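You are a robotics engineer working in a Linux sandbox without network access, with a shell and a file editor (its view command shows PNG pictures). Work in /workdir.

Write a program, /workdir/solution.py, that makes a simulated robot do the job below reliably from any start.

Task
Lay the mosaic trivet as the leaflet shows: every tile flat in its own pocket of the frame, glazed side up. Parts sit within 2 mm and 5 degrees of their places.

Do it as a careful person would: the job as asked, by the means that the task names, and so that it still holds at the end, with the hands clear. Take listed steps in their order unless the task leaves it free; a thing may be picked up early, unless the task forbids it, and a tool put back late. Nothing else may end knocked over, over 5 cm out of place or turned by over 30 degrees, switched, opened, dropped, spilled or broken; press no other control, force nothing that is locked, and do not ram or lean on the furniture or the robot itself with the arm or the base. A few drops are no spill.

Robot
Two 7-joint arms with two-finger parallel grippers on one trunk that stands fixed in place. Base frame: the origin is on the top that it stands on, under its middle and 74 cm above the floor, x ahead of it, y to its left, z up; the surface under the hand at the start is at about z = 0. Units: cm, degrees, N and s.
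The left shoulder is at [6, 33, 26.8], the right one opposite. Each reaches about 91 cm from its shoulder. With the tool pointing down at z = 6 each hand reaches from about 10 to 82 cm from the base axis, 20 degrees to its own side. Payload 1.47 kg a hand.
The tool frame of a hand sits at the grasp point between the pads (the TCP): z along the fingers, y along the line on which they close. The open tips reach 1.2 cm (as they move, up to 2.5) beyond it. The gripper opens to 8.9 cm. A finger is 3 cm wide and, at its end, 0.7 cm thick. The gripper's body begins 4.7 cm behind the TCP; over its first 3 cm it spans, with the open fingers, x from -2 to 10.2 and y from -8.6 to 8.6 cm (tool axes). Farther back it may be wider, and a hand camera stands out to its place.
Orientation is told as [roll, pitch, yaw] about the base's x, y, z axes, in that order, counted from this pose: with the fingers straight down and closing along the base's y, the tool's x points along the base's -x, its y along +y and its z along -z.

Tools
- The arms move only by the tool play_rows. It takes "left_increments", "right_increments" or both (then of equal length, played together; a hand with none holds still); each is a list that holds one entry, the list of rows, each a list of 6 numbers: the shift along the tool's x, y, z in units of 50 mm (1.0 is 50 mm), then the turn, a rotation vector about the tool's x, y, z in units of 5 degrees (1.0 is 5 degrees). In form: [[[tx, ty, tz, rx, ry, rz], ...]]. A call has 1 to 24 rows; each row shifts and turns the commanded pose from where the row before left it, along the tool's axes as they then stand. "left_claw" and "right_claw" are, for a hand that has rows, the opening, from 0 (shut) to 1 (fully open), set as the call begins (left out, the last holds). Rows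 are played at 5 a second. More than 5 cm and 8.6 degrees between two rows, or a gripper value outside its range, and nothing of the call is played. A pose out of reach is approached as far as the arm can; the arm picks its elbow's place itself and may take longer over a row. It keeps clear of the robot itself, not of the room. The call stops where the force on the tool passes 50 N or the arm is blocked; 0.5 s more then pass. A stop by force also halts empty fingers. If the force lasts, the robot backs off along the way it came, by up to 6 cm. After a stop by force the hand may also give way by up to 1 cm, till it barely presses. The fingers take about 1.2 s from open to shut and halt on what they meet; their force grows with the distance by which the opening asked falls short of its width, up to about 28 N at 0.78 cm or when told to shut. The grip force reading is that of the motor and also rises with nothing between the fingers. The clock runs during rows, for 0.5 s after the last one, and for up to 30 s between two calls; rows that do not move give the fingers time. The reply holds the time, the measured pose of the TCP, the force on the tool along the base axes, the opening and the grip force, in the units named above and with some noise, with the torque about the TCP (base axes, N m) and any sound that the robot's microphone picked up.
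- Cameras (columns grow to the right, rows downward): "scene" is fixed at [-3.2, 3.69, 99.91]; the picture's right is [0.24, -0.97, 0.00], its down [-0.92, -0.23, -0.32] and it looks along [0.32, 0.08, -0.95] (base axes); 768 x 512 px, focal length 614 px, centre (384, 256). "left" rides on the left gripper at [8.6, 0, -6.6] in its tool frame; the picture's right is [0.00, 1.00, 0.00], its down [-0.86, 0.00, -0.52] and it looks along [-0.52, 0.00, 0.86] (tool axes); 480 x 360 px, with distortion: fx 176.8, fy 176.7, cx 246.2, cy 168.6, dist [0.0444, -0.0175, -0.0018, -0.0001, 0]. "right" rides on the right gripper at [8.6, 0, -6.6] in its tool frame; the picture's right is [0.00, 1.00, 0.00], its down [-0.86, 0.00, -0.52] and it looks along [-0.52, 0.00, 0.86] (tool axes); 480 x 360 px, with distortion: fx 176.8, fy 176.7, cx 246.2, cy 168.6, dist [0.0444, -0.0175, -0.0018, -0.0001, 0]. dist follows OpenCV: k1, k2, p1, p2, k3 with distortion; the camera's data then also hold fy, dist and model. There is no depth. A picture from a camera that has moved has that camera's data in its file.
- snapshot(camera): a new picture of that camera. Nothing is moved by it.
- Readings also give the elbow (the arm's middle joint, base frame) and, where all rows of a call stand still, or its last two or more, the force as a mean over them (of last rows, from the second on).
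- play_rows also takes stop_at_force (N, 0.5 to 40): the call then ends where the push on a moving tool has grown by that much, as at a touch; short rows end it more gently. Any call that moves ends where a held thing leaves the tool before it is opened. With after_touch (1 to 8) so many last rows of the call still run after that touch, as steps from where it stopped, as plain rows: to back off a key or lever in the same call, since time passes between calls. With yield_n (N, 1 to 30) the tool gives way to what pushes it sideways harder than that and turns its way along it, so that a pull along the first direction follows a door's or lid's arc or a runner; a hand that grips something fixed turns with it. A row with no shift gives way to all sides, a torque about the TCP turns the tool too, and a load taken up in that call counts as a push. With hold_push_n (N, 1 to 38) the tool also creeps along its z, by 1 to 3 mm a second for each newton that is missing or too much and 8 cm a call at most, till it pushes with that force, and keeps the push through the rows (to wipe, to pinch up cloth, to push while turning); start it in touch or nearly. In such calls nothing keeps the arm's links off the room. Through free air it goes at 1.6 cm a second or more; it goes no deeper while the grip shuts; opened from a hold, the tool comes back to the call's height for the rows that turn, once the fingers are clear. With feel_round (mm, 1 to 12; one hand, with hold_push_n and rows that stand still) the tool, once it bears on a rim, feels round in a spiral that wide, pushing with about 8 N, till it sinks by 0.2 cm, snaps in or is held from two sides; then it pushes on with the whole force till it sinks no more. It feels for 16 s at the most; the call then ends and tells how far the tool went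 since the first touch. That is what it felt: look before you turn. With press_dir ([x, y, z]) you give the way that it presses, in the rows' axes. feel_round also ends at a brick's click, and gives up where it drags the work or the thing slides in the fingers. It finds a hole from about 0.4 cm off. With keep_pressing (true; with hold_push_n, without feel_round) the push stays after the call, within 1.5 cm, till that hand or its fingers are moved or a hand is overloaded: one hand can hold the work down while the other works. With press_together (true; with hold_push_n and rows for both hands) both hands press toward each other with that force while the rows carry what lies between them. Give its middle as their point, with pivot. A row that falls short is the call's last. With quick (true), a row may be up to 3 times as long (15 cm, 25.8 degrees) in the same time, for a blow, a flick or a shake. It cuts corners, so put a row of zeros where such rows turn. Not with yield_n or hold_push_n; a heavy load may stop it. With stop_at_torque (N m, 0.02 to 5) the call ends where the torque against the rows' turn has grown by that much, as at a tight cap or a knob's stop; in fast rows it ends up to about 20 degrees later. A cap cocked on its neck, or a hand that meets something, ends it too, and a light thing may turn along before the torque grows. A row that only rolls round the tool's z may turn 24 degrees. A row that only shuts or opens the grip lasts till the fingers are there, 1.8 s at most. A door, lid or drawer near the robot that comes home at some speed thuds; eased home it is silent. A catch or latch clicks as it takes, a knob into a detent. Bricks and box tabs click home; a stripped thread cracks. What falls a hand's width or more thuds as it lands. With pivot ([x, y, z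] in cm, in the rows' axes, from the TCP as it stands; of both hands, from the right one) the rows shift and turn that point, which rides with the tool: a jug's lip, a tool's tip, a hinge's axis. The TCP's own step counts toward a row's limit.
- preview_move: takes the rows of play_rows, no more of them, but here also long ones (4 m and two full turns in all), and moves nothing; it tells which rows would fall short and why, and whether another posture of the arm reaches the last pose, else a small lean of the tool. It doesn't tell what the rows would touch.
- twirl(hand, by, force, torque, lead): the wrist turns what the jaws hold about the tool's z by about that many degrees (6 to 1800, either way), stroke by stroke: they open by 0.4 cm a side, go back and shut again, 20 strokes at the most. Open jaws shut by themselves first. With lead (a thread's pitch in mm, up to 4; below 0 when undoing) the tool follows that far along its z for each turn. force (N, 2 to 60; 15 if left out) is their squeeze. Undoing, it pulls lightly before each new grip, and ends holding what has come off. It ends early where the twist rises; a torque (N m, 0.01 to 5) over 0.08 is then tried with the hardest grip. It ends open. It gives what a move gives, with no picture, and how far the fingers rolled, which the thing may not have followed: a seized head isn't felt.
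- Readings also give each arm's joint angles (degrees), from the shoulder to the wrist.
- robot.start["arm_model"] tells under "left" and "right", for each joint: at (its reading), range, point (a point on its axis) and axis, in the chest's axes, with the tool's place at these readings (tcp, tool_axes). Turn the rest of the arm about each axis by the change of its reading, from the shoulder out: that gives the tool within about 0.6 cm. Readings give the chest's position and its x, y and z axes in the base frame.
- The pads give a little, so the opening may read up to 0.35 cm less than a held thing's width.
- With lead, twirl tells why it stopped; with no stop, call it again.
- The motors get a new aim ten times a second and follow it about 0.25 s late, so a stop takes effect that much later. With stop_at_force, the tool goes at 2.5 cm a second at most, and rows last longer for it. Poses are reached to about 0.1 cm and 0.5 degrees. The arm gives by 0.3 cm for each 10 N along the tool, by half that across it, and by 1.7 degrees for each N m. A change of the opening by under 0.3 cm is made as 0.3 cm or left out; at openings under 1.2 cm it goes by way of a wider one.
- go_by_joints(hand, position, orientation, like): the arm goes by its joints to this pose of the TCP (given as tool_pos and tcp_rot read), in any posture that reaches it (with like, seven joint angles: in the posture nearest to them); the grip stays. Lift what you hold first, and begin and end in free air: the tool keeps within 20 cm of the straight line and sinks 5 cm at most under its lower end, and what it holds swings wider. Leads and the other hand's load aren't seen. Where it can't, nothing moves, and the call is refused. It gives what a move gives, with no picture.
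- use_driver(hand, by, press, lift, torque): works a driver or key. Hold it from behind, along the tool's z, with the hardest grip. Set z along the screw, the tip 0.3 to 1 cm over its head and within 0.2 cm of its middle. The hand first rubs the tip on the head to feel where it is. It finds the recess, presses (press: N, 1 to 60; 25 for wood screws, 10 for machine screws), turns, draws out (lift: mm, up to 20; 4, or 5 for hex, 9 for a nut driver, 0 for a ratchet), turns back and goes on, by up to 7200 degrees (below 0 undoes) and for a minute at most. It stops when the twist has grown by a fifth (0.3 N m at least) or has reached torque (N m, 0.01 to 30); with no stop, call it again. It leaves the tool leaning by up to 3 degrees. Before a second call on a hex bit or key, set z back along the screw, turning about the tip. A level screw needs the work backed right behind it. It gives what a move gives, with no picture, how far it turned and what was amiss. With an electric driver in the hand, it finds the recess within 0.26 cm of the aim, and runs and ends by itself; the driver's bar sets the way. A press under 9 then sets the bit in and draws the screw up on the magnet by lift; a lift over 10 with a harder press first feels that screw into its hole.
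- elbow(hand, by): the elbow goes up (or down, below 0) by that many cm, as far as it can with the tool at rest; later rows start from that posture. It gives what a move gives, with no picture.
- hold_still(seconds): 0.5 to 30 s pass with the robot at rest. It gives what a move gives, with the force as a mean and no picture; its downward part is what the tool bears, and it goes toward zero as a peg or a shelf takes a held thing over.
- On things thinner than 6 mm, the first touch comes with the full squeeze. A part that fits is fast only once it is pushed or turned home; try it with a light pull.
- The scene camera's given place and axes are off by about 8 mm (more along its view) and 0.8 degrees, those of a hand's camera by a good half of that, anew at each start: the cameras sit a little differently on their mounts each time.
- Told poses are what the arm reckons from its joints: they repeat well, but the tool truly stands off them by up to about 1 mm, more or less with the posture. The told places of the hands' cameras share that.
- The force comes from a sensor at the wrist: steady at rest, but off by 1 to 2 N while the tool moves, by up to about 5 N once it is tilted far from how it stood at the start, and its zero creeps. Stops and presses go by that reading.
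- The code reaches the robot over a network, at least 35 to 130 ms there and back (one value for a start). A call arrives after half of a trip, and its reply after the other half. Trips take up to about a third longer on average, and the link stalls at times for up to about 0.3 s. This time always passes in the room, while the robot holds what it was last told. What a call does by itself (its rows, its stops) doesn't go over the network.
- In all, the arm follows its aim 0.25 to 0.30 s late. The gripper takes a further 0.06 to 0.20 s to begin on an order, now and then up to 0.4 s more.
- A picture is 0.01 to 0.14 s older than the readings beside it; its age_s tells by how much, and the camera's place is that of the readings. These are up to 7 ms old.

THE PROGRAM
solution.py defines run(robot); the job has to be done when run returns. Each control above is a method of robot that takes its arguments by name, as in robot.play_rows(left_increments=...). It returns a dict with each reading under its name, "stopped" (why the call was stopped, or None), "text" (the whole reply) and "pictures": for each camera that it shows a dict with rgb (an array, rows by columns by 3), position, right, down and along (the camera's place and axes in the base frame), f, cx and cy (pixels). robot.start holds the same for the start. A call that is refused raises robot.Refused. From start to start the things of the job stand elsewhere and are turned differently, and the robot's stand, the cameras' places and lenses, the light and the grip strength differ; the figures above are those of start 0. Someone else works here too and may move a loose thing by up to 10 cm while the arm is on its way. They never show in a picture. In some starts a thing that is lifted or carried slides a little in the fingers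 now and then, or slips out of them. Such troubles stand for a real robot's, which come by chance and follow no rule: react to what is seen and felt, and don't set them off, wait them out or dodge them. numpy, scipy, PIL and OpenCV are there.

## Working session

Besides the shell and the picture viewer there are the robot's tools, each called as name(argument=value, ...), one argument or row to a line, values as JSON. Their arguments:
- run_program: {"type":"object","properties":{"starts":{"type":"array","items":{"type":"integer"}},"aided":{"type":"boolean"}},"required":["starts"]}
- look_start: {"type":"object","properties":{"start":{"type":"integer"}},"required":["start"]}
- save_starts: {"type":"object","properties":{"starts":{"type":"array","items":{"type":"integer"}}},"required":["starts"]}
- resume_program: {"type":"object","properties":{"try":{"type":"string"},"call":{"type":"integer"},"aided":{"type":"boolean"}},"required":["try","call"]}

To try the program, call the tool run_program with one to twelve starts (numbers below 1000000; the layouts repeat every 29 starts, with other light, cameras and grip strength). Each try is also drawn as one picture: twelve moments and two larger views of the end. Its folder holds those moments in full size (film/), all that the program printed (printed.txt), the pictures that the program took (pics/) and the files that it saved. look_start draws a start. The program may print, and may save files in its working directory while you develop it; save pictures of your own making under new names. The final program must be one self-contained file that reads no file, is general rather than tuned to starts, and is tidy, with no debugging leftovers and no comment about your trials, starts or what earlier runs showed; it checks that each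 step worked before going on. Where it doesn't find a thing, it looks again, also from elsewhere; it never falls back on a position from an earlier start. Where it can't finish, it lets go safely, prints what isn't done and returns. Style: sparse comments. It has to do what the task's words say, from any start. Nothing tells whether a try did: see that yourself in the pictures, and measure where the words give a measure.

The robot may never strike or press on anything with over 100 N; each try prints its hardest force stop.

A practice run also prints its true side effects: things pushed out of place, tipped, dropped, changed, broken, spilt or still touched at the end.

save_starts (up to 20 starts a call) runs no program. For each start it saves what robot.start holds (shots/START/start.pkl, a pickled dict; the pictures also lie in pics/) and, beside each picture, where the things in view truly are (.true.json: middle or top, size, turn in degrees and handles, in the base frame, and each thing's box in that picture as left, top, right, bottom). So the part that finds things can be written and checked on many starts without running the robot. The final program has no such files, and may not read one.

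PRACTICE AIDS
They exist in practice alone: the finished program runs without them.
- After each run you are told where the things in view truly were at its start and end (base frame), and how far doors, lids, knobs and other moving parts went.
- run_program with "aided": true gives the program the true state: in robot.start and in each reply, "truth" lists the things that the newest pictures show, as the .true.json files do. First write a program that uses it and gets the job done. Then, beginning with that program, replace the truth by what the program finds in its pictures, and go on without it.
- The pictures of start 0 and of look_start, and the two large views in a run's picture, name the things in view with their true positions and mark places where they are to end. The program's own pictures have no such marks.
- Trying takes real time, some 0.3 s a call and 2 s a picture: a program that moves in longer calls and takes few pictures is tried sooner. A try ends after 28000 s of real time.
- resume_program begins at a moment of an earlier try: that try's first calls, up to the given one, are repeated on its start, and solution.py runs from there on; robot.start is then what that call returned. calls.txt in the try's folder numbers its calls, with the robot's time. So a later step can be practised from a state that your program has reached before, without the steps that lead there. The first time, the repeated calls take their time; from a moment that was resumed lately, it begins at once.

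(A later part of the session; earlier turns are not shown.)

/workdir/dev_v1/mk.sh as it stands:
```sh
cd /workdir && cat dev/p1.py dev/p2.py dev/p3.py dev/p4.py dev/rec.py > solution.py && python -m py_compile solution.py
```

```bash
cd /workdir && cat dev/p4.py
```

```text
# ---------------------------------------------------------------- the job

FLAT = [1, 1, 0.001, 0.001, 0.001, 10]
FEELER = 1.3
SHALLOW, DEEP = 0.36, 0.5
HAND_OUTLINE = np.r_[grid((-1.5, 1.5), (-3.6, 3.6), (-2.5,)), grid((-2, 2), (-8.6, 8.6), (4.7,)),
                     grid((-10.2,), (-2.5, 2.5), (4.7,)), grid((-4.5, 4.5), (-7, 7), (7.7,))]
CALIBRATION_STANDS = [(82, (-1, 0)), (-8, (-4, 5)), (-8, (3, -5)), (-50, (-1, 0)), (-100, (-1, 0))]
PATIENCE = 10


def over(T, z, opening=FEELER):
    """The level hand's pose with its fingertips at height z above a place."""
    return level(T, z + tip_reach(opening))


def facing(T, z, ahead=0.0, heading=0.0, step=30):
    """Hand poses all round a place, those nearest to a heading first."""
    return [pose(*T[:2, 3], z, heading + turn) @ pose(ahead) for turn in sorted(range(-180, 180, step), key=abs)]


def tile_stand(H, ahead):
    return level(H, TRAVEL) @ pose(yaw=8) @ pose(ahead)


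def finger_prints(T, inner, outer, margin):
    ys = np.linspace(inner, outer, 5)
    return apply(T, grid(np.linspace(-1.5 - margin, 1.5 + margin, 9), np.r_[ys, -ys]))


@dataclass
class Plan:
    """Who takes which tile where; the turns are the hand's, against the tile and against the pocket."""
    arm: Arm
    flipped: bool
    tile: Tile
    pocket: Pocket
    take_turn: int
    lay_turn: int
    depth: float
    ahead: float


class Job:
    def __init__(self, robot):
        self.robot = robot
        self.arms = [Arm(robot, 'left'), Arm(robot, 'right')]
        self.frame = self.leaflet = None
        self.pockets, self.trays, self.tiles, self.tried = [], [], [], []
        # The one tile that has left its known place and is not yet laid.
        self.stray = None
        self.headings = cycle((0, 45, -45, 20, -70))
        self.setbacks = 0

    def open_pockets(self):
        return [p for p in self.pockets if not p.filled]

    # ---- where the hands can go

    def relief(self, points, without=None):
        """The height of what is known to lie at these points."""
        blocks = [(T @ pose(z=dz), half - inset) for T, half in self.trays
                  for dz, inset in ((0, -0.2), (TRAY_FLOOR - TRAY_RIM, 0.8))]
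        blocks += [(self.frame, OUTER), (self.frame @ pose(OUTER), 3),
                   (self.frame @ pose(z=RIB_HEIGHT - POCKET_DEPTH), INNER - 0.1)]
        blocks += [(self.frame @ p.pose @ pose(z=0 if p.filled else -THICK), half_of(p.cells)) for p in self.pockets]
        blocks += [(t.pose, half_of(t.cells)) for t in self.tiles if t is not without]
        height = np.zeros(len(points))
        for T, half in blocks:
            height[inside(points, T, half)] = T[2, 3]
        return height

    def allows(self, arm, flipped, *poses):
        """Whether the arm reaches these poses, clear of the leaflet and of the robot's own stand."""
        for T in poses:
            if not arm.reaches(T, flipped):
                return False
            body = apply(T, HAND_OUTLINE)
            if min(np.linalg.norm(body[:, :2] - post, axis=1).min() for post in [(0, 0), self.arms[0].base,
                                                                                 self.arms[1].base]) < 9:
                return False
            if self.leaflet is not None:
                wrist = pose(*T[:3, 3], arm.polar(T)[1]) @ pose(7.6 if flipped else 0)
                body = np.r_[body, apply(wrist, grid((0, 5), (-7, 7), (21,)))]
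                up, right, out = apply(np.linalg.inv(self.leaflet @ CARD_FACE), body).T
                if np.max([out, abs(right) - CARD_WIDTH / 2, up - CARD_HEIGHT], 0).min() < 1.2:
                    return False
        return True

    def effort(self, arm, flipped):
        near = arm.polar(pose(33, 14) if self.frame is None else self.frame)[0] < 42
        return 2 * (arm is not self.arm) + 4 * (flipped != arm.flipped) + 2 * (flipped != near)

    def engage(self, arm, flipped):
        for other in self.arms:
            if other is not arm:
                other.park()
        if arm.flipped != flipped or arm.cramped():
            print('posture', arm.side, flipped, arm.joints)
            arm.park(flipped)
        self.arm = arm

    def travel(self, goal, opening=None):
        """Go to a pose, passing above everything on the table."""
        arm = self.arm
        up, across = (pose(z=max(0, TRAVEL - T[2, 3])) @ T for T in (arm.aim, goal))
        arm.move(up, across, opening=opening, rest=2)
        arm.raise_elbow()
        if across[2, 3] > goal[2, 3]:
            arm.move(goal, step=0.5, stop_at_force=5)

    def visit(self, choices, arms=None, opening=None):
        """Take the handiest arm to the first of these poses that it may go to."""
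        arms = arms or [arm for arm in self.arms if arm.calibrated] or self.arms
        ways = sorted(product(arms, (True, False)), key=lambda way: self.effort(*way))
        for (arm, flipped), goal in product(ways, choices):
            if self.allows(arm, flipped, goal):
                self.engage(arm, flipped)
                self.travel(goal, opening)
                return goal
        raise Setback('no arm reaches the place')

    def feel(self, T, top):
        """The height at which the fingertips, which hover above, meet a surface."""
        if not self.arm.touch(over(T, top - 0.45)):
            raise Setback('nothing was felt where a surface was seen')
        return self.arm.tips()

    # ---- finding things

    def find_frame(self):
        places = [(36, 14), (36, -8), (36, 36), (28, 14), (44, 0), (36, -30)]
        for x, y in places if self.frame is None else [self.frame[:2, 3]] + places:
            self.visit(facing(pose(x, y), 24, -6, 8), opening=FULL_OPEN)
            view = self.arm.look()
            score, frame = spot_frame(view, x, y, 24)
            frame = fit_rim(view, frame, [1, 1, 1, 1, 1, 3]) if score > 0.35 else None
            if frame is not None:
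                self.frame = level(frame, RIM_HEIGHT)
                print('found frame', untwist(frame), round(score, 2))
                self.note_trays(view, self.frame, 0)
                return
        raise Setback('the frame is nowhere to be seen')

    def note_trays(self, view, place, trusted):
        for tray in spot_trays(view, level(place, TRAY_RIM)):
            others = [t for t in self.trays if apart(t[0], tray[0]) > 20]
            if len(others) == len(self.trays) or apart(tray[0], place) < trusted:
                self.trays = others + [tray]

    def view_frame(self, arms=None):
        self.visit(facing(self.frame, 14, 2, 8 + 25 * (self.setbacks % 3)), arms, FULL_OPEN)
        view = self.arm.look()
        self.refit_frame(view)
        return view

    def refit_frame(self, view):
        frame = fit_rim(view, pose(z=self.arm.rise) @ self.frame, [1, 1, 0.03, 0.1, 0.1, 3])
        if frame is None:
            raise Setback('the frame has moved')
        print('  frame', untwist(frame))
        self.frame = level(frame, RIM_HEIGHT)

    def calibrate(self, arm):
        """Learn how the hand's camera sits by viewing the frame from several sides and touching its rim."""
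        self.visit(facing(self.frame, 15, -1, -8), [arm], 3.0)
        views = [arm.look()]
        guess = spot_frame(views[0], *self.frame[:2, 3], 14)[1]
        for turn, shift in CALIBRATION_STANDS:
            stand = level(guess, 8) @ pose(yaw=turn) @ pose(*shift)
            if self.allows(arm, arm.flipped, stand):
                self.visit([stand], [arm])
                views.append(arm.look())
        frames = [fit_rim(view, guess, [1, 1, 1, 1, 1, 3], (22, 10, 4, 2)) for view in views]
        print('calib', len(views), [T is not None for T in frames])
        views, frames = ([item for item, T in zip(items, frames) if T is not None] for items in (views, frames))
        if len(views) < 4:
            raise Setback('the frame was not seen well enough')
        mount, frame = fit_mount(views, frames, arm.mount)
        spots = facing(frame, RIM_HEIGHT + 3.1, -(OUTER + INNER) / 2, yaw_of(frame), 90)
        arm.rise = self.feel(self.visit(spots, [arm], FEELER), RIM_HEIGHT) - RIM_HEIGHT
        arm.lift(TRAVEL)
        arm.mount, self.frame = pose(z=arm.rise) @ mount, frame
        views.append(self.view_frame([arm]))
        self.pockets = self.pockets or read_pockets(views, frame)
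        arm.calibrated = True
        print('mount', untwist(arm.mount), untwist(frame), 'rise', arm.rise)
        LOG.append(('mount', arm.side, (arm.mount, self.frame)))

    def study_leaflet(self):
        middle = np.median([T[:2, 3] for T in [self.frame] + [tray for tray, _ in self.trays]], 0)
        near = pose(middle[0] + 17, self.frame[1, 3])
        for x, y, z in ((-4, -12, 17), (-4, -3, 17), (-4, -21, 17), (-12, -12, 14), (-6, 8, 17), (3, -12, 29)):
            with suppress(Setback):
                self.visit(facing(near @ pose(x, y), z)[:3], opening=FULL_OPEN)
                self.leaflet = read_leaflet(self.arm.look(), near, self.pockets)
                return
        raise Setback('the leaflet cannot be read')

    def survey(self, place, heading):
        self.visit(facing(place, 20, -3, heading), opening=FULL_OPEN)
        view = self.arm.look()
        self.note_trays(view, place, 11)
        tiles = spot_tiles(view, level(place, TRAY_FLOOR + THICK), 20)
        print('survey', place[:2, 3], heading, [(t.cells, round(t.tone, 2), round(t.score, 1)) for t in tiles])
        for tile in tiles:
            middle = tile.pose[:3, 3]
            if not any(inside(middle, *tray) for tray in self.trays):
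                tile.pose[2, 3] = THICK
            behind = inside(middle, self.leaflet @ pose(20), (20, CARD_WIDTH / 2 + 2))
            if not behind and not inside(middle, self.frame, OUTER + 0.5):
                self.tiles = [t for t in self.tiles if apart(t.pose, tile.pose) > 2] + [tile]

    def take_stock(self):
        """Find a tile for each open pocket; if some are missing, look from other sides and farther out."""
        self.tiles = []
        for x, y in ((0, 0), (0, 0), (-13, 0), (13, 0), (0, 13), (0, -13)):
            heading = next(self.headings)
            for tray, _ in sorted(self.trays, key=lambda t: self.arm.polar(t[0])[0]) or [(self.frame, None)]:
                self.survey(pose(x, y) @ tray, heading)
                missing = (Counter((p.cells, p.shade) for p in self.open_pockets())
                           - Counter((t.cells, t.shade) for t in self.tiles))
                if not missing:
                    return
        cells, shade = min(missing)
        places = [self.frame] + [tray for tray, _ in self.trays]
        self.stray = Tile(cells, places[self.setbacks % len(places)])
        raise Setback(f'a {SIZES[cells]} {shade} tile is missing')

    # ---- one tile

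    def plan(self, cells):
        best = (np.inf, None)
        arms = [arm for arm in self.arms if arm.calibrated]
        for tile, take_turn in product(self.tiles, range(0, 360, 90)):
            along, across = np.roll(half_of(cells), take_turn // 90)
            take = over(tile.pose @ pose(yaw=take_turn), tile.pose[2, 3] - DEEP)
            room = tile.pose[2, 3] - self.relief(finger_prints(take, across + 0.1, across + 1.4, 0.2), tile).max()
            tries = sum(apart(T, take) < 1.5 and abs(wrap(yaw_of(T) - yaw_of(take), 180)) < 30 for T in self.tried)
            for pocket, lay_turn in product(self.open_pockets(), range(0, 360, 90)):
                if (not tile.cells == pocket.cells == cells or pocket.shade != tile.shade
                        or cells[0] != cells[1] and (lay_turn - take_turn) % 180):
                    continue
                seat = self.frame @ pocket.pose @ pose(yaw=lay_turn)
                lay = over(seat, seat[2, 3] - DEEP)
                free = seat[2, 3] - self.relief(finger_prints(lay, across - 0.15, across + 1.1, 0.15)).max()
                depth = max(SHALLOW, min(DEEP, free + 0.1, room - 0.15))
                for arm, flipped, ahead in product(arms, (True, False), (9.5 - along, 4)):
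                    cost = (self.effort(arm, flipped) + 10 * ((room < 0.4) + (room < 0.15) + tries) - 5 * depth
                            + 1.5 * (ahead == 4) + 0.2 * across + (abs(yaw_of(take)) + abs(yaw_of(lay))) / 180
                            + 3 * (abs(arm.polar(take)[1]) > 50))
                    if cost < best[0] and self.allows(arm, flipped, take, lay, self.frame_stand(lay),
                                                      tile_stand(take, ahead)):
                        best = (cost, Plan(arm, flipped, tile, pocket, take_turn, lay_turn, depth, ahead))
        return best[1]

    def frame_stand(self, lay):
        return pose(*self.frame[:2, 3], TRAVEL, yaw_of(lay) + 6) @ pose(1)

    def take(self, plan):
        """Grip the tile by the upper part of its sides; returns its pose in the hand."""
        arm, tile, turn = plan.arm, plan.tile, pose(yaw=plan.take_turn)
        width = 2 * np.roll(half_of(tile.cells), plan.take_turn // 90)[1]
        self.tried.append(tile.pose @ turn)
        self.engage(arm, plan.flipped)
        self.travel(tile_stand(tile.pose @ turn, plan.ahead), FEELER)
        view = arm.look()
        near = [t for t in spot_tiles(view, pose(z=arm.rise) @ tile.pose, 1.2) if t.cells == tile.cells]
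        skew = wrap(yaw_of(near[0].pose) - yaw_of(tile.pose), 180 if tile.cells == (2, 1) else 90) if near else 90
        if abs(skew) > 15:
            raise Setback('the tile is no longer where it was')
        T, share = fit_tile([view], tile.cells, pose(*near[0].pose[:3, 3], yaw_of(tile.pose) + skew), FLAT)
        print('  look', untwist(T)[[0, 1, 5]], round(share, 2), tile.shade, round(tile.tone, 2), round(near[0].tone, 2), round(near[0].score, 1))
        if share < 0.5:
            raise Setback('the tile is not clear to see')
        H = T @ turn
        self.tiles.remove(tile)
        self.stray = tile
        arm.move(level(H, TRAVEL - 0.5), over(H, T[2, 3] + 0.6), step=2.5)
        top = self.feel(H, T[2, 3])
        if abs(top - T[2, 3]) > 0.2:
            raise Setback('the tile does not lie flat')
        arm.move(over(H, top + 0.25), rest=0)
        arm.grip(width + 0.7)
        arm.touch(over(H, top - plan.depth, width), 3)
        for _ in range(4):
            if top - arm.tips() < SHALLOW - 0.03:
                arm.play([arm.aim @ pose(z=-0.04)])
        self.close_on(width, 0.2)
        x, y, z = between(arm.hand, level(T, top))[:3, 3]
        print('  top', round(top, 2), 'held', np.r_[x, y, z + tip_reach(width)], arm.opening)
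        arm.lift(TRAVEL)
        return pose(x, 0, z, -plan.take_turn)

    def close_on(self, width, within):
        self.arm.grip(0)
        if abs(self.arm.opening - width) > within:
            raise Setback('the fingers did not close on the tile')
        self.arm.loaded = True

    def check_hold(self, view, cells, held, tag):
        arm = self.arm
        T = arm.hand @ held
        e = tile_edges(view, cells, T, 8)
        m = e.misses(T)
        local = apply(held, e.points)
        out = []
        for sx, low in ((-1, True), (-1, False), (1, False)):
            k = (abs(local[:, 1]) < arm.opening / 2 - 0.2) & (np.sign(local[:, 0]) == sx) & ((e.points[:, 2] < -0.5) == low)
            out.append('%d %.2f±%.2f' % (k.sum(), sx * np.median(m[k]), np.std(m[k])) if k.any() else '-')
        print('  hold', tag, arm.opening, out)

    def lay(self, plan, held):
        """Lower the tile till it sits or the fingers rest on its neighbours, and let it sink the rest."""
        arm, pocket = plan.arm, plan.pocket
        turn = pose(yaw=plan.lay_turn - plan.take_turn) @ np.linalg.inv(held)
        arm.move(self.frame_stand(self.frame @ pocket.pose @ turn), step=2.5, rest=2)
        view = arm.look()
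        self.check_hold(view, pocket.cells, held, 'stand')
        view.hide(corners_of(pocket.cells, arm.hand @ held, 0.3))
        self.refit_frame(view)
        home = pose(z=arm.rise) @ self.frame @ pocket.pose @ turn
        home = home @ FAULT(self)
        arm.move(level(home, TRAVEL), home @ pose(z=1.3), step=2.5)
        for again in (True, True, True, False):
            arm.touch(home @ pose(z=-0.25))
            x, y, z = between(home, arm.hand)[:3, 3]
            print('  peck', np.r_[x, y, z], arm.push)
            if z < RIB_HEIGHT / 2 or z < DEEP and max(abs(x), abs(y)) < 0.05 or not again:
                break
            arm.move(home @ pose(z=z + 0.3))
        if z > DEEP + 0.05:
            raise Setback('the tile does not go into its pocket')
        self.stray.pose = self.frame @ pocket.pose
        self.release(self.stray.pose[2, 3] + 0.8)
        self.bed(pocket, self.stray.pose)

    def release(self, height):
        arm = self.arm
        arm.loaded = False
        arm.grip(arm.opening + 0.5)
        arm.move(over(arm.aim, height), step=0.5)

    def bed(self, pocket, T):
        """Feel whether the tile at T lies flat in its pocket, and rub it in if it has caught on a rib."""
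        arm, seat = self.arm, pose(z=self.arm.rise) @ self.frame @ pocket.pose
        top, yaw = seat[2, 3], yaw_of(arm.aim)
        start, middle = (pose(*P[:3, 3], yaw) for P in (T, seat))
        arm.grip(FEELER)
        for radius in (0.15, 0.3, 0):
            proud = self.feel(start, top) - top
            print('  seated', round(proud, 2))
            if proud < 0.12:
                pocket.filled, self.stray, self.setbacks = True, None, 0
                arm.lift(TRAVEL)
                return
            if not radius or proud > RIB_HEIGHT + 0.2:
                break
            print('RUB', radius, round(proud, 2))
            start = level(middle, arm.aim[2, 3])
            arm.play([start @ pose(yaw=a) @ pose(radius * min(a / 360, 1), yaw=-a) for a in range(0, 720, 45)] + [start])
            arm.move(start @ pose(z=0.4))
        raise Setback('the tile does not lie flat in its pocket')

    # ---- setting things right

    def put_down(self):
        """Lay the held tile on the emptiest spot of a tray, if possible where both arms reach."""
        arm = self.arm

        def merit(H):
            room = min([apart(H, t.pose) - np.hypot(*half_of(t.cells)) for t in self.tiles] + [5])
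            shared = all(a.polar(H)[0] < 64 for a in self.arms)
            return room + shared - apart(H, arm.hand) / 100 - abs(yaw_of(H)) / 500

        spots = [H for tray, half in self.trays for x, y, _ in grid(*(span(h - 5, 1) for h in half))
                 for H in facing(tray @ pose(x, y), TRAY_FLOOR + 2.8, step=90)]
        spot = next((H for H in sorted(spots, key=merit, reverse=True) if self.allows(arm, arm.flipped, H)), arm.aim)
        height = min(arm.aim[2, 3], TRAVEL + 1)
        if arm.stuck:
            arm.park(arm.flipped)
        self.travel(level(spot, height))
        arm.touch(level(spot, TRAY_FLOOR + 4)) or arm.touch(level(spot, TRAY_FLOOR + 2.2))
        self.stray.pose = spot
        self.release(TRAVEL)

    def let_go(self):
        arm = self.arm
        if not arm.loaded and arm.aim[2, 3] < TRAVEL - 1:
            arm.grip(min(arm.opening + 0.5, FULL_OPEN))
        with suppress(FellShort):
            arm.lift(TRAVEL if arm.loaded else TRAVEL + 2)
        if arm.loaded:
            self.put_down()

    def locate_stray(self):
        """Look from all sides at where the stray tile was last; returns whether it was found."""
        tile, views = self.stray, []
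        stands = facing(tile.pose, 12, 3, next(self.headings) + 10, 90)
        self.visit(stands, opening=FULL_OPEN)
        arm = self.arm
        for stand in sorted(stands, key=lambda H: arm.wrist_turn(H, arm.flipped)):
            if self.allows(arm, arm.flipped, stand):
                self.visit([stand], [arm])
                views.append(arm.look())
        LOG.append(('stray', None, (tile.cells, tile.pose, self.frame, self.trays, [(t.cells, t.pose) for t in self.tiles], [(p.cells, p.pose, p.shade, p.filled) for p in self.pockets], len(views))))
        T, score = spot_stray(views, tile.cells, tile.pose[:2, 3], 7 if self.setbacks < 3 else 12, self.relief)
        tile.pose, share = fit_tile(views, tile.cells, T, [1, 1, 1, 10, 10, 10], (3, 2, 1.5))
        print('STRAY', tile.cells, len(views), untwist(tile.pose)[:3], round(tilt_of(tile.pose)), round(score, 2), round(share, 2))
        return score > 0.3

    def fetch_stray(self):
        tile = self.stray
        found = self.locate_stray()
        self.tiles = [t for t in self.tiles if apart(t.pose, tile.pose) > 1 or not found]
        if not found or tilt_of(tile.pose) < 5 and tile.pose[2, 3] < TRAY_FLOOR + THICK + 0.15:
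            self.stray = None
            return
        for pocket in self.open_pockets():
            seat = self.frame @ pocket.pose
            skew = wrap(yaw_of(seat) - yaw_of(tile.pose), 180 if tile.cells == (2, 1) else 90)
            if ((pocket.cells, pocket.shade) == (tile.cells, tile.shade) and apart(seat, tile.pose) < 0.5
                    and abs(skew) < 8 and self.setbacks % 2):
                self.view_frame()
                self.visit(facing(tile.pose, seat[2, 3] + 3.7, 0, yaw_of(seat), 90), [self.arm], FEELER)
                self.bed(pocket, tile.pose)
                return
        self.relocate(tile)

    def relocate(self, tile):
        """Pick a tile up however it lies, where the fingers get most hold of it, and take it to a tray."""
        self.stray, grasps = tile, []
        for turn, share in product(range(0, 360, 90), (0, -0.4, 0.4, -0.8, 0.8)):
            along, across = np.roll(half_of(tile.cells), turn // 90)
            T = tile.pose @ pose(yaw=turn) @ pose(share * along)
            H = pose(*apply(T, (0, 0, -0.25)), yaw_of(T @ pose(yaw=90)) - 90)
            grip = min(1, (1 - abs(share)) * along)
            edge = apply(T, grid((-grip, grip), (-across, across)))[:, 2].reshape(2, 2).max(0).min()
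            floor = self.relief(finger_prints(H, across, across + 1.3, 0.1), tile).max()
            tries = sum(apart(P, H) < 0.4 and abs(wrap(yaw_of(P) - yaw_of(H), 180)) < 30 for P in self.tried)
            cost = (max(floor - edge, -0.7) + 0.15 * abs(share) + 0.5 * abs(T[2, 1]) + 0.3 * tries
                    + abs(yaw_of(H)) / 2000)
            grasps.append((cost, H, 2 * across, max(floor - 0.2, edge - 1.2, H[2, 3] - 0.6)))
        grasps.sort(key=lambda grasp: grasp[0])
        peak = corners_of(tile.cells, tile.pose)[:, 2].max()
        ways = list(product([arm for arm in self.arms if arm.calibrated], (True, False)))
        for (cost, H, width, low), way in product(grasps, sorted(ways, key=lambda way: self.effort(*way))):
            if self.allows(*way, over(H, low)):
                print('relocate', round(cost, 2), untwist(H), width, low)
                self.tried.append(H)
                self.engage(*way)
                self.travel(over(H, peak + 0.4), width + 0.9)
                self.arm.touch(over(H, low, width), 2)
                self.close_on(width, 0.5)
                self.tiles = [t for t in self.tiles if t is not tile]
                self.arm.lift(TRAVEL + 1)
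                self.put_down()
                return
        raise Setback('no arm reaches a stray tile')

    # ---- the whole

    def inspect(self):
        """Check by eye that each pocket holds a tile, and that the shades are the leaflet's."""
        view = self.view_frame()
        lights = {'black': [], 'grey': [], 'white': []}
        for pocket in self.pockets:
            colour = np.percentile(view.colours(face_of(pocket.cells, self.frame @ pocket.pose)), 70, axis=0)
            pocket.filled = colour.max() + 12 < 1.35 * (colour.min() + 12)
            lights[pocket.shade].append(round(colour.mean()))
        print('INSPECT', lights)
        if self.open_pockets():
            raise Setback('a pocket is empty')

    def work(self):
        """Go on with the job from whatever state it is in."""
        self.let_go()
        self.find_frame()
        for arm in self.arms:
            if not arm.calibrated and (self.setbacks < 4 or not self.pockets):
                self.calibrate(arm)
            if self.leaflet is None:
                self.study_leaflet()
        if self.stray:
            self.fetch_stray()
            self.stray = None
        self.take_stock()
        while self.open_pockets():
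            cells = min(p.cells for p in self.open_pockets())
            plan = self.plan(cells)
            if plan is None:
                self.relocate(next(t for t in self.tiles if t.cells == cells))
                raise Setback('a tile had to be brought within reach')
            print('PLAN', plan.arm.side, plan.flipped, plan.tile.cells, plan.tile.shade, plan.tile.pose[:2, 3], plan.pocket.pose[:2, 3], plan.take_turn, plan.lay_turn, plan.depth, plan.ahead)
            self.lay(plan, self.take(plan))
        self.inspect()


def run(robot):
    job, done = Job(robot), False
    while not done and job.setbacks < PATIENCE:
        try:
            job.work()
            done = True
        except (Setback, robot.Refused) as trouble:
            print(f'Setback: {trouble}')
            job.setbacks += 1
            if isinstance(trouble, Slip):
                job.stray.pose = job.arm.hand
    for step in [job.let_go] + [arm.park for arm in job.arms]:
        with suppress(Setback, robot.Refused):
            step()
    left = ', '.join(f'{SIZES[p.cells]} {p.shade}' for p in job.open_pockets())
    print('The mosaic is laid.' if done else f'Not done; tiles still to lay: {left or "unknown"}.')
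```

```bash
cd /workdir && cat dev/x3.py; grep -E "^(lim|foot)" runs/019_start2/trace.txt runs/019_start18/trace.txt | cut -c1-200; cat dev/rec.py; cat dev/mk.sh; cat dev/x2.py; cat dev/ed.py
```

```text
def FAULT(job): return np.eye(4)
def run(robot):
    job = Job(robot)
    job.find_frame()
    mode = 0 if job.frame[1,3] > 17 else 1 if job.frame[1,3] > 7 else 2
    arm = job.arm
    if mode == 0:
        for bearing in (20, -40):
          for z in (3.5, 6.8, 9, 12, 20):
            out = []
            for turn in (-140, -100, -70, -35, 0, 35, 70, 100, 140):
                P = lambda r, zz=z: pose(*arm.base, zz, bearing) @ pose(r, 0, 0, turn)
                if turn == -140:
                    arm.park(True); arm.move(pose(*arm.base, 12, bearing) @ pose(32))
                path = [arm.aim, P(32, 12), P(28)] + [P(r) for r in np.arange(27, 11, -0.75)]
                rows = [(untwist(DOWN @ between(a, b) @ DOWN) / 5).round(6).tolist() for a, b in zip(path, path[1:])]
                t = robot.preview_move(left_increments=[rows])['text']
                import re
                m = re.search(r'row (\d+): ([^;]*)', t)
                out.append((turn, round(arm.polar(path[int(m[1])])[0], 1), m[2][-9:]) if m else (turn, t[:20]))
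            print('lim', bearing, z, out)
        return
    job.calibrate(arm)
    job.leaflet = pose(*job.frame[:2, 3]) @ pose(16)
    if mode == 1:
        for yaw, sign in ((0, 1), (90, 1)):
            res = []
            for d in np.arange(0.9, 2.15, 0.1):
                H = job.frame @ pose(-OUTER - d, 0, 0, yaw)
                arm.move(over(arm.aim, 2.6), over(H, 2.6))
                arm.touch(over(H, 1.5)) or arm.touch(over(H, 0.3))
                res.append('%.2f:%.2f' % (-between(job.frame, arm.hand)[0, 3] - OUTER, arm.tips()))
                if arm.tips() < 0.4: break
            print('foot', yaw, arm.opening, *res)
            arm.lift(TRAVEL); arm.move(level(job.frame @ pose(-OUTER - 1, 0, 0, 90), TRAVEL))
        res = []
        for d in np.arange(0.9, 2.15, 0.1):
            H = job.frame @ pose(0, -OUTER - d, 0, -90)
            if not res: arm.move(level(H, TRAVEL))
            arm.move(over(arm.aim, 2.6), over(H, 2.6))
            arm.touch(over(H, 1.5)) or arm.touch(over(H, 0.3))
            res.append('%.2f:%.2f' % (-between(job.frame, arm.hand)[1, 3] - OUTER, arm.tips()))
        print('foot gap', *res)
        arm.lift(TRAVEL)
        return
    job.survey(max(job.trays, key=lambda t: t[0][1, 3])[0], 0)
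    tile = min([t for t in job.tiles if t.cells == (1, 1) and t.shade == 'white'], key=lambda t: t.pose[0, 3])
    H = pose(*tile.pose[:3, 3], wrap(yaw_of(tile.pose), 90))
    job.travel(over(H, 1.9), 3.2)
    arm.touch(over(H, 0.9)); job.close_on(2.4, .3); arm.lift(12)
    arm.move(pose(40, 15, 16, -90))
    arm.move(pose(40, 15, 16, -90) @ twist([0, 0, 0, 0, -50, 0]))
    print('lean', untwist(arm.hand), arm.joints)
    other = job.arms[1]
    other.park(False)
    other.move(pose(40, -12, 20, 90), pose(40, -8, 8, 90) @ twist([0, 0, 0, 0, -25, 0]), opening=FULL_OPEN)
    other.look()
    with suppress(Setback): arm.move(pose(40, 15, 16, -90) @ twist([0, 0, 0, 0, -75, 0]))
    other.look()


_run = run


def run(robot):
    import pickle, traceback
    log = []

    class Proxy:
        Refused = robot.Refused
        start = robot.start

        def __getattr__(self, name):
            def call(**kw):
                try:
                    r = getattr(robot, name)(**kw)
                except robot.Refused as e:
                    log.append((name, kw, str(e)))
                    raise
                log.append((name, kw, {**r, 'pictures': {c: {k: v for k, v in p.items() if k != 'rgb'} for c, p in r['pictures'].items()}}))
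                return r
            return call
    import builtins
    out = open('trace.txt', 'w')

    def say(*a):
        n = '[%d]' % sum(isinstance(l[1], dict) for l in log)
        builtins.print(n, *a, file=out, flush=True)
        if str(a[0])[:1].isupper() and a[0] != 'PLAN':
            builtins.print(n, str(' '.join(map(str, a)))[:110])
    globals()['print'] = say
    globals()['LOG'] = log
    np.set_printoptions(suppress=True, linewidth=200, precision=3, legacy='1.25')
    try:
        _run(Proxy())
    finally:
        pickle.dump((robot.start, log), open('log.pkl', 'wb'))
cd /workdir; cat dev/p1.py dev/p2.py dev/p3.py dev/p4.py dev/${1:-x2}.py dev/rec.py > solution.py; python -m py_compile solution.py; python -m pyflakes solution.py 2>/dev/null

_rng = np.random.default_rng(1)
def FAULT(job):
    return np.eye(4)
class F:
    def __init__(s,n): s.p=f'/workdir/dev/{n}.py'; s.t=open(s.p).read()
    def __enter__(s): return s
    def __exit__(s,e,*a):
        if e is None: open(s.p,'w').write(s.t)
    def rep(s,a,b,n=1):
        assert s.t.count(a)>=1 and (n==0 or s.t.count(a)==n),(s.t.count(a),a)
        s.t=s.t.replace(a,b)
    def cut(s,a,b,new):
        i=s.t.index(a); j=s.t.index(b,i+1) if b else len(s.t)
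        s.t=s.t[:i]+new+s.t[j:]
```

```bash
cd /workdir && cat dev/off.py; cat dev/calls.py; cat dev/tr.py; cat dev/why.py; ls runs | tail -20; ls runs/018_start3; df -h . | tail -1
```

```text
import pickle, glob, json, sys, os, cv2, numpy as np
sys.path.insert(0,'/workdir/dev')
from mont import mont
np.set_printoptions(suppress=True, linewidth=200, precision=3, legacy='1.25')
exec(open('/workdir/dev/p1.py').read()+open('/workdir/dev/p2.py').read()+open('/workdir/dev/p3.py').read())
def load(run):
    """list of views (with .hand .opening .side .call .truth .file), mounts, log"""
    start, log = pickle.load(open(f'/workdir/runs/{run}/log.pkl','rb'))
    files=sorted([f for f in glob.glob(f'/workdir/runs/{run}/pics/*.png') if '/000_' not in f], key=lambda f:int(os.path.basename(f).split('_')[0]))
    mounts={e[1]:e[2] for e in log if e[0]=='mount'}
    views=[]; last=start; k=0; n=0
    for name,kw,r in log:
        if not isinstance(kw,dict): continue
        n+=1
        if not isinstance(r,dict): continue
        if 'left_tool_pos' in r: last=r
        if name=='snapshot':
            side=kw['camera']; f=files[k]; k+=1
            if side=='scene': continue
            class Rb:
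                def snapshot(s,camera): return {'pictures':{side:{**r['pictures'][side],'rgb':cv2.imread(f)[...,::-1]}}}
            Rb.start=start
            a=Arm(Rb(),side); a.read(last)
            if side in mounts: a.mount=mounts[side][0]; a.calibrated=True
            v=a.look(); v.hand=a.hand; v.opening=a.opening; v.side=side; v.call=n; v.truth=r.get('truth'); v.file=f
            views.append(v)
    return views,mounts,log
def crop(v,T,half=70,k=4,gamma=0.6,cells=None,edges=None):
    c=v.pixels(T[:3,3]); M=np.array([[k,0,k*(half-c[0])],[0,k,k*(half*.75-c[1])]])
    im=255*(v.rgb[...,::-1]/255)**gamma; im[...,2]+=25*(1-v.seen)
    im=cv2.warpAffine(im.clip(0,255).astype(np.uint8),M,(2*half*k,int(1.5*half*k)),flags=cv2.INTER_CUBIC)
    P=lambda uv: tuple(int(x*16) for x in M@[*uv,1])
    if cells:
        for p in v.pixels(corners_of(cells,T)): cv2.circle(im,P(p),24,(0,255,255),-1,cv2.LINE_AA,4)
    if edges is not None:
        for p in edges.uv: cv2.circle(im,P(p),20,(0,0,255),-1,cv2.LINE_AA,4)
    return im
import pickle,sys
s,log=pickle.load(open(f'/workdir/runs/{sys.argv[1]}/log.pkl','rb'))
log=[l for l in log if isinstance(l[1],dict)]
for k in range(int(sys.argv[2]),min(len(log),int(sys.argv[3]))+1):
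    n,kw,r=log[k-1]
    side='left' if 'left' in str(kw) else 'right'
    if not isinstance(r,dict): print(k,n,'REFUSED',r); continue
    if n=='snapshot': print(k,n); continue
    print(k,n[:4],len(kw.get(side+'_increments',[[]])[0]),*[f'{a[-5:]}={round(b,2) if isinstance(b,float) else b}' for a,b in kw.items() if 'incr' not in a and a!='after_touch'],'T' if 'a touch' in r['text'] else '',(r['stopped'] or '')[:70],*[r.get(side+x) for x in ('_tool_pos','_tcp_rot','_wrist_force','_opening','_finger_force')+(('_joint angles',) if len(sys.argv)>4 else ())],*[(a,b) for a,b in r.items() if 'sound' in a or 'heard' in a])
import pickle,sys,numpy as np
run=sys.argv[1]; x,y,rad=map(float,sys.argv[2:5])
s,log=pickle.load(open(f'/workdir/runs/{run}/log.pkl','rb'))
log=[l for l in log if isinstance(l[1],dict)]
last=None
for k in range(int(sys.argv[5]),int(sys.argv[6])+1):
    n,kw,r=log[k-1]
    t=r.get('truth') if isinstance(r,dict) else None
    if not t: continue
    t=t['things'] if isinstance(t,dict) else t
    o=[(a['name'][:-5],a['centre'],a['yaw'],a['tilt'],a['foot_top_z'])+((a['size'],) if 'tray' in a['name'] else ()) for a in t if np.hypot(a['centre'][0]-x,a['centre'][1]-y)<rad]
    if o and o!=last: print(k,o); last=o
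import pickle,sys,numpy as np
for arg in sys.argv[1:]:
    run,k=arg.split(':'); k=int(k)
    s,log=pickle.load(open(f'/workdir/runs/{run}/log.pkl','rb'))
    log=[l for l in log if isinstance(l[1],dict)]
    side='left' if 'left' in str(log[k-1][1]) else 'right'
    print('--',arg)
    js=[j for j in range(max(1,k-12),k+1) if log[j-1][0]!='snapshot' and side in str(log[j-1][1])][-3:]
    for j in js:
        n,kw,r=log[j-1]
        print(j,n[:5],len(kw.get(side+'_increments',[[]])[0]),np.round(r[side+'_tool_pos'],1).tolist(),round(r[side+'_tcp_rot'][2]),np.round(r[side+'_joint angles']).astype(int).tolist(),np.round(r[side+'_elbow']).tolist(),[l[l.find('row'):][:170] for l in r['text'].split('\n') if not l.startswith(('left_','right_','chest','clock')) and 'allow' not in l])
014_start3
015_start1
015_start2
015_start3
016_start1
016_start3
017_start1
017_start2
017_start3
018_start12
018_start14
018_start18
018_start2
018_start21
018_start28
018_start3
018_start4
019_start14
019_start18
019_start2
calls.txt
film
film.png
log.pkl
pics
printed.txt
solution.py
trace.txt
/dev/vda        252G  2.2G   79G   3% /
```

```bash
cd /workdir && grep -E "(lim|foot)" runs/019_start2/trace.txt runs/019_start18/trace.txt | cut -d: -f2- | cut -c1-330; tail -3 runs/019_start2/printed.txt | cut -c1-300; tail -3 runs/019_start18/printed.txt| cut -c1-300
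```

```text
[18] lim 20 3.5 [(-140, 13.5, "ot's body"), (-100, 15.8, "ot's body"), (-70, 15.8, "ot's body"), (-35, 15.0, "ot's body"), (0, 17.2, "ot's body"), (35, 15.0, "ot's body"), (70, 15.0, "ot's body"), (100, 15.8, "ot's body"), (140, 13.5, "ot's body")]
[30] lim 20 6.8 [(-140, 14.2, "ot's body"), (-100, 15.0, "ot's body"), (-70, 15.0, "ot's body"), (-35, 14.2, "ot's body"), (0, 17.2, "ot's body"), (35, 15.0, "ot's body"), (70, 15.0, "ot's body"), (100, 15.0, "ot's body"), (140, 13.5, "ot's body")]
[42] lim 20 9 [(-140, 13.5, "ot's body"), (-100, 15.0, "ot's body"), (-70, 14.2, "ot's body"), (-35, 13.5, "ot's body"), (0, 16.5, "ot's body"), (35, 15.8, "ot's body"), (70, 15.8, "ot's body"), (100, 15.0, "ot's body"), (140, 12.8, "ot's body")]
[54] lim 20 12 [(-140, 14.2, "ot's body"), (-100, 15.0, "ot's body"), (-70, 14.2, "ot's body"), (-35, 16.5, "ot's body"), (0, 16.5, "ot's body"), (35, 15.0, "ot's body"), (70, 15.8, "ot's body"), (100, 15.0, "ot's body"), (140, 15.0, "ot's body")]
[66] lim 20 20 [(-140, 14.2, "ot's body"), (-100, 19.5, "ot's body"), (-70, 15.0, "ot's body"), (-35, 21.0, "ot's body"), (0, 21.0, "ot's body"), (35, 16.5, "ot's body"), (70, 19.5, "ot's body"), (100, 16.5, "ot's body"), (140, 15.8, "ot's body")]
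[78] lim -40 3.5 [(-140, 15.8, "ot's body"), (-100, 15.8, "ot's body"), (-70, 15.8, "ot's body"), (-35, 15.0, "ot's body"), (0, 17.2, "ot's body"), (35, 15.0, "ot's body"), (70, 15.8, "ot's body"), (100, 15.8, "ot's body"), (140, 15.0, "ot's body")]
[91] lim -40 6.8 [(-140, 14.2, "ot's body"), (-100, 15.0, "ot's body"), (-70, 14.2, "ot's body"), (-35, 14.2, "ot's body"), (0, 17.2, "ot's body"), (35, 15.0, "ot's body"), (70, 15.8, "ot's body"), (100, 14.2, "ot's body"), (140, 13.5, "ot's body")]
[104] lim -40 9 [(-140, 13.5, "ot's body"), (-100, 15.0, "ot's body"), (-70, 14.2, "ot's body"), (-35, 14.2, "ot's body"), (0, 16.5, "ot's body"), (35, 15.8, "ot's body"), (70, 16.5, "ot's body"), (100, 14.2, "ot's body"), (140, 12.7, "ot's body")]
[117] lim -40 12 [(-140, 14.2, "ot's body"), (-100, 15.0, "ot's body"), (-70, 14.2, "ot's body"), (-35, 16.5, "ot's body"), (0, 16.5, "ot's body"), (35, 15.0, "ot's body"), (70, 15.8, "ot's body"), (100, 14.2, "ot's body"), (140, 15.0, "ot's body")]
[130] lim -40 20 [(-140, 18.8, "ot's body"), (-100, 20.2, "ot's body"), (-70, 15.0, "ot's body"), (-35, 21.0, "ot's body"), (0, 21.8, "ot's body"), (35, 14.2, "ot's body"), (70, 20.2, "ot's body"), (100, 17.2, "ot's body"), (140, 15.8, "ot's body")]
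[63] foot 0 8.88 0.89:2.11 0.99:2.12 1.07:2.11 1.19:2.09 1.26:2.10 1.39:2.10 1.48:1.75 1.57:1.78 1.67:1.77 1.78:1.86 1.88:1.81 1.99:1.81 2.07:1.84
[104] foot 90 8.88 0.91:1.90 1.01:1.90 1.10:1.92 1.19:1.88 1.31:1.91 1.39:1.90 1.47:1.88 1.55:1.90 1.68:1.92 1.78:1.91 1.87:1.91 1.97:1.87 2.06:1.90
[147] foot gap 0.86:2.09 1.02:2.10 1.07:2.08 1.20:2.09 1.29:2.08 1.44:2.07 1.50:2.09 1.57:1.69 1.67:1.73 1.78:1.75 1.88:1.77 1.94:1.85 2.07:1.84
```

View /workdir/start0/pics/000_scene.png

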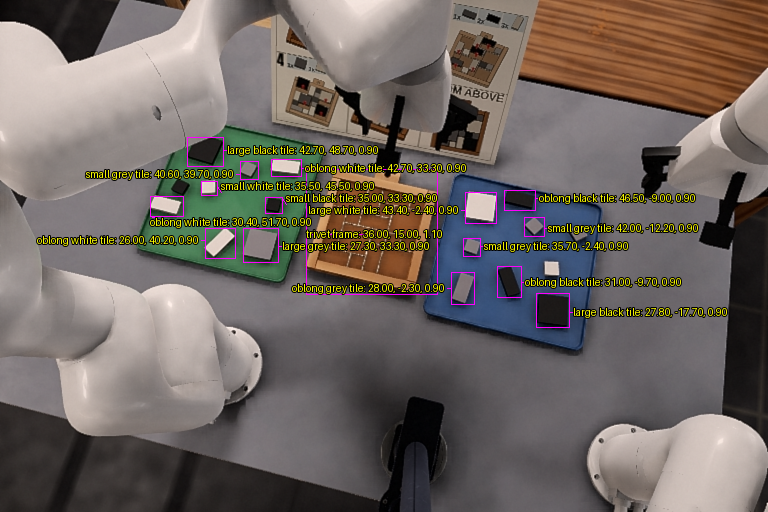

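```bash
cd /workdir && grep -H "Setback" runs/017_*/trace.txt runs/018_*/trace.txt | sed 's/runs.//; s/.trace.txt//' | cut -c1-130
```

```text
017_start1:[29] Setback: stopped in row 17 (left hand): the force on the tool changed by as much as was asked; the commanded pose 
017_start1:[70] Setback: the pockets are not clear
017_start1:[88] Setback: the left arm fell short
017_start1:[195] Setback: stopped in row 21 (left hand): the force on the tool changed by as much as was asked; the commanded pose
017_start1:[220] Setback: stopped in row 23 (left hand): the force on the tool changed by as much as was asked; the commanded pose
017_start2:[46] Setback: the left arm fell short
017_start2:[47] Setback: the left arm fell short
017_start2:[48] Setback: the left arm fell short
017_start2:[49] Setback: the left arm fell short
017_start2:[50] Setback: the left arm fell short
017_start2:[51] Setback: the left arm fell short
017_start2:[52] Setback: the left arm fell short
017_start2:[53] Setback: the left arm fell short
017_start2:[54] Setback: the left arm fell short
017_start2:[55] Setback: the left arm fell short
017_start3:[40] Setback: the left arm fell short
017_start3:[41] Setback: the left arm fell short
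017_start3:[42] Setback: the left arm fell short
017_start3:[43] Setback: the left arm fell short
017_start3:[44] Setback: the left arm fell short
017_start3:[45] Setback: the left arm fell short
017_start3:[46] Setback: the left arm fell short
017_start3:[47] Setback: the left arm fell short
017_start3:[48] Setback: the left arm fell short
017_start3:[49] Setback: the left arm fell short
018_start12:[327] Setback: the tile slipped out of the fingers
018_start12:[351] Setback: the right arm fell short
018_start12:[403] Setback: the fingers did not close on the tile
018_start12:[404] Setback: stopped in row 3 (left hand): the held thing left the tool; the commanded pose is now the measured one
018_start12:[440] Setback: the fingers did not close on the tile
018_start12:[441] Setback: stopped in row 3 (left hand): the held thing left the tool; the commanded pose is now the measured one
018_start12:[472] Setback: the fingers did not close on the tile
018_start12:[473] Setback: stopped in row 3 (left hand): the held thing left the tool; the commanded pose is now the measured one
018_start12:[534] Setback: stopped in row 11 (left hand): the held thing left the tool; the commanded pose is now the measured one
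018_start12:[535] Setback: the tile slipped out of the fingers
018_start12:[607] Setback: the tile is not clear to see
018_start12:[613] Setback: the right arm fell short
018_start14:[53] Setback: the right arm fell short
018_start14:[67] Setback: the right arm fell short
018_start14:[275] Setback: the tile does not go into its pocket
018_start14:[428] Setback: the tile does not go into its pocket
018_start14:[509] Setback: the tile does not go into its pocket
018_start18:[57] Setback: the right arm fell short
018_start18:[71] Setback: the right arm fell short
018_start18:[82] Setback: the right arm fell short
018_start18:[92] Setback: the right arm fell short
018_start18:[103] Setback: the right arm fell short
018_start18:[113] Setback: the right arm fell short
018_start18:[127] Setback: the right arm fell short
018_start18:[138] Setback: the right arm fell short
018_start18:[148] Setback: the right arm fell short
018_start18:[159] Setback: the right arm fell short
018_start2:[87] Setback: the tile slipped out of the fingers
018_start2:[114] Setback: the tile does not lie flat in its pocket
018_start2:[137] Setback: the left arm fell short
018_start2:[337] Setback: the tile slipped out of the fingers
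018_start2:[536] Setback: a tile had to be brought within reach
018_start2:[548] Setback: the left arm fell short
018_start21:[161] Setback: the tile slipped out of the fingers
018_start21:[372] Setback: the tile does not lie flat
018_start21:[431] Setback: stopped in row 5 (left hand): the held thing left the tool; the commanded pose is now the measured one
018_start21:[432] Setback: the tile slipped out of the fingers
018_start28:[124] Setback: the tile slipped out of the fingers
018_start28:[234] Setback: the fingers did not close on the tile
018_start28:[266] Setback: the fingers did not close on the tile
018_start28:[299] Setback: the fingers did not close on the tile
018_start28:[300] Setback: stopped in row 4 (right hand): the held thing left the tool; the commanded pose is now the measured one
018_start28:[318] Setback: the fingers did not close on the tile
018_start28:[462] Setback: nothing was felt where a surface was seen
018_start28:[525] Setback: the tile does not go into its pocket
018_start28:[561] Setback: stopped in row 10 (right hand): the held thing left the tool; the commanded pose is now the measured on
018_start28:[562] Setback: the tile slipped out of the fingers
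018_start28:[647] Setback: the tile does not go into its pocket
018_start3:[154] Setback: the tile slipped out of the fingers
018_start3:[176] Setback: the tile does not lie flat
018_start3:[197] Setback: the tile does not lie flat
018_start3:[233] Setback: the tile slipped out of the fingers
018_start3:[307] Setback: the tile does not lie flat
018_start3:[328] Setback: the tile does not lie flat
018_start3:[349] Setback: the tile does not lie flat
018_start3:[370] Setback: the tile does not lie flat
018_start3:[394] Setback: the tile does not lie flat
018_start3:[419] Setback: the tile does not lie flat
018_start3:[443] Setback: the tile does not lie flat
018_start3:[463] Setback: the tile does not lie flat
018_start3:[488] Setback: the tile does not lie flat
018_start3:[507] Setback: stopped in row 6 (left hand): the force on the tool passed its limit at 50 N (the readings are from afte
018_start4:[251] Setback: the tile slipped out of the fingers
018_start4:[391] Setback: stopped in row 4 (right hand): the held thing left the tool; the commanded pose is now the measured one
018_start4:[392] Setback: the tile slipped out of the fingers
018_start4:[448] Setback: stopped in row 5 (right hand): the held thing left the tool; the commanded pose is now the measured one
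018_start4:[449] Setback: the tile slipped out of the fingers
018_start4:[505] Setback: stopped in row 4 (left hand): the held thing left the tool; the commanded pose is now the measured one
018_start4:[506] Setback: the tile slipped out of the fingers
018_start4:[554] Setback: a tile had to be brought within reach
018_start4:[566] Setback: the left arm fell short
```

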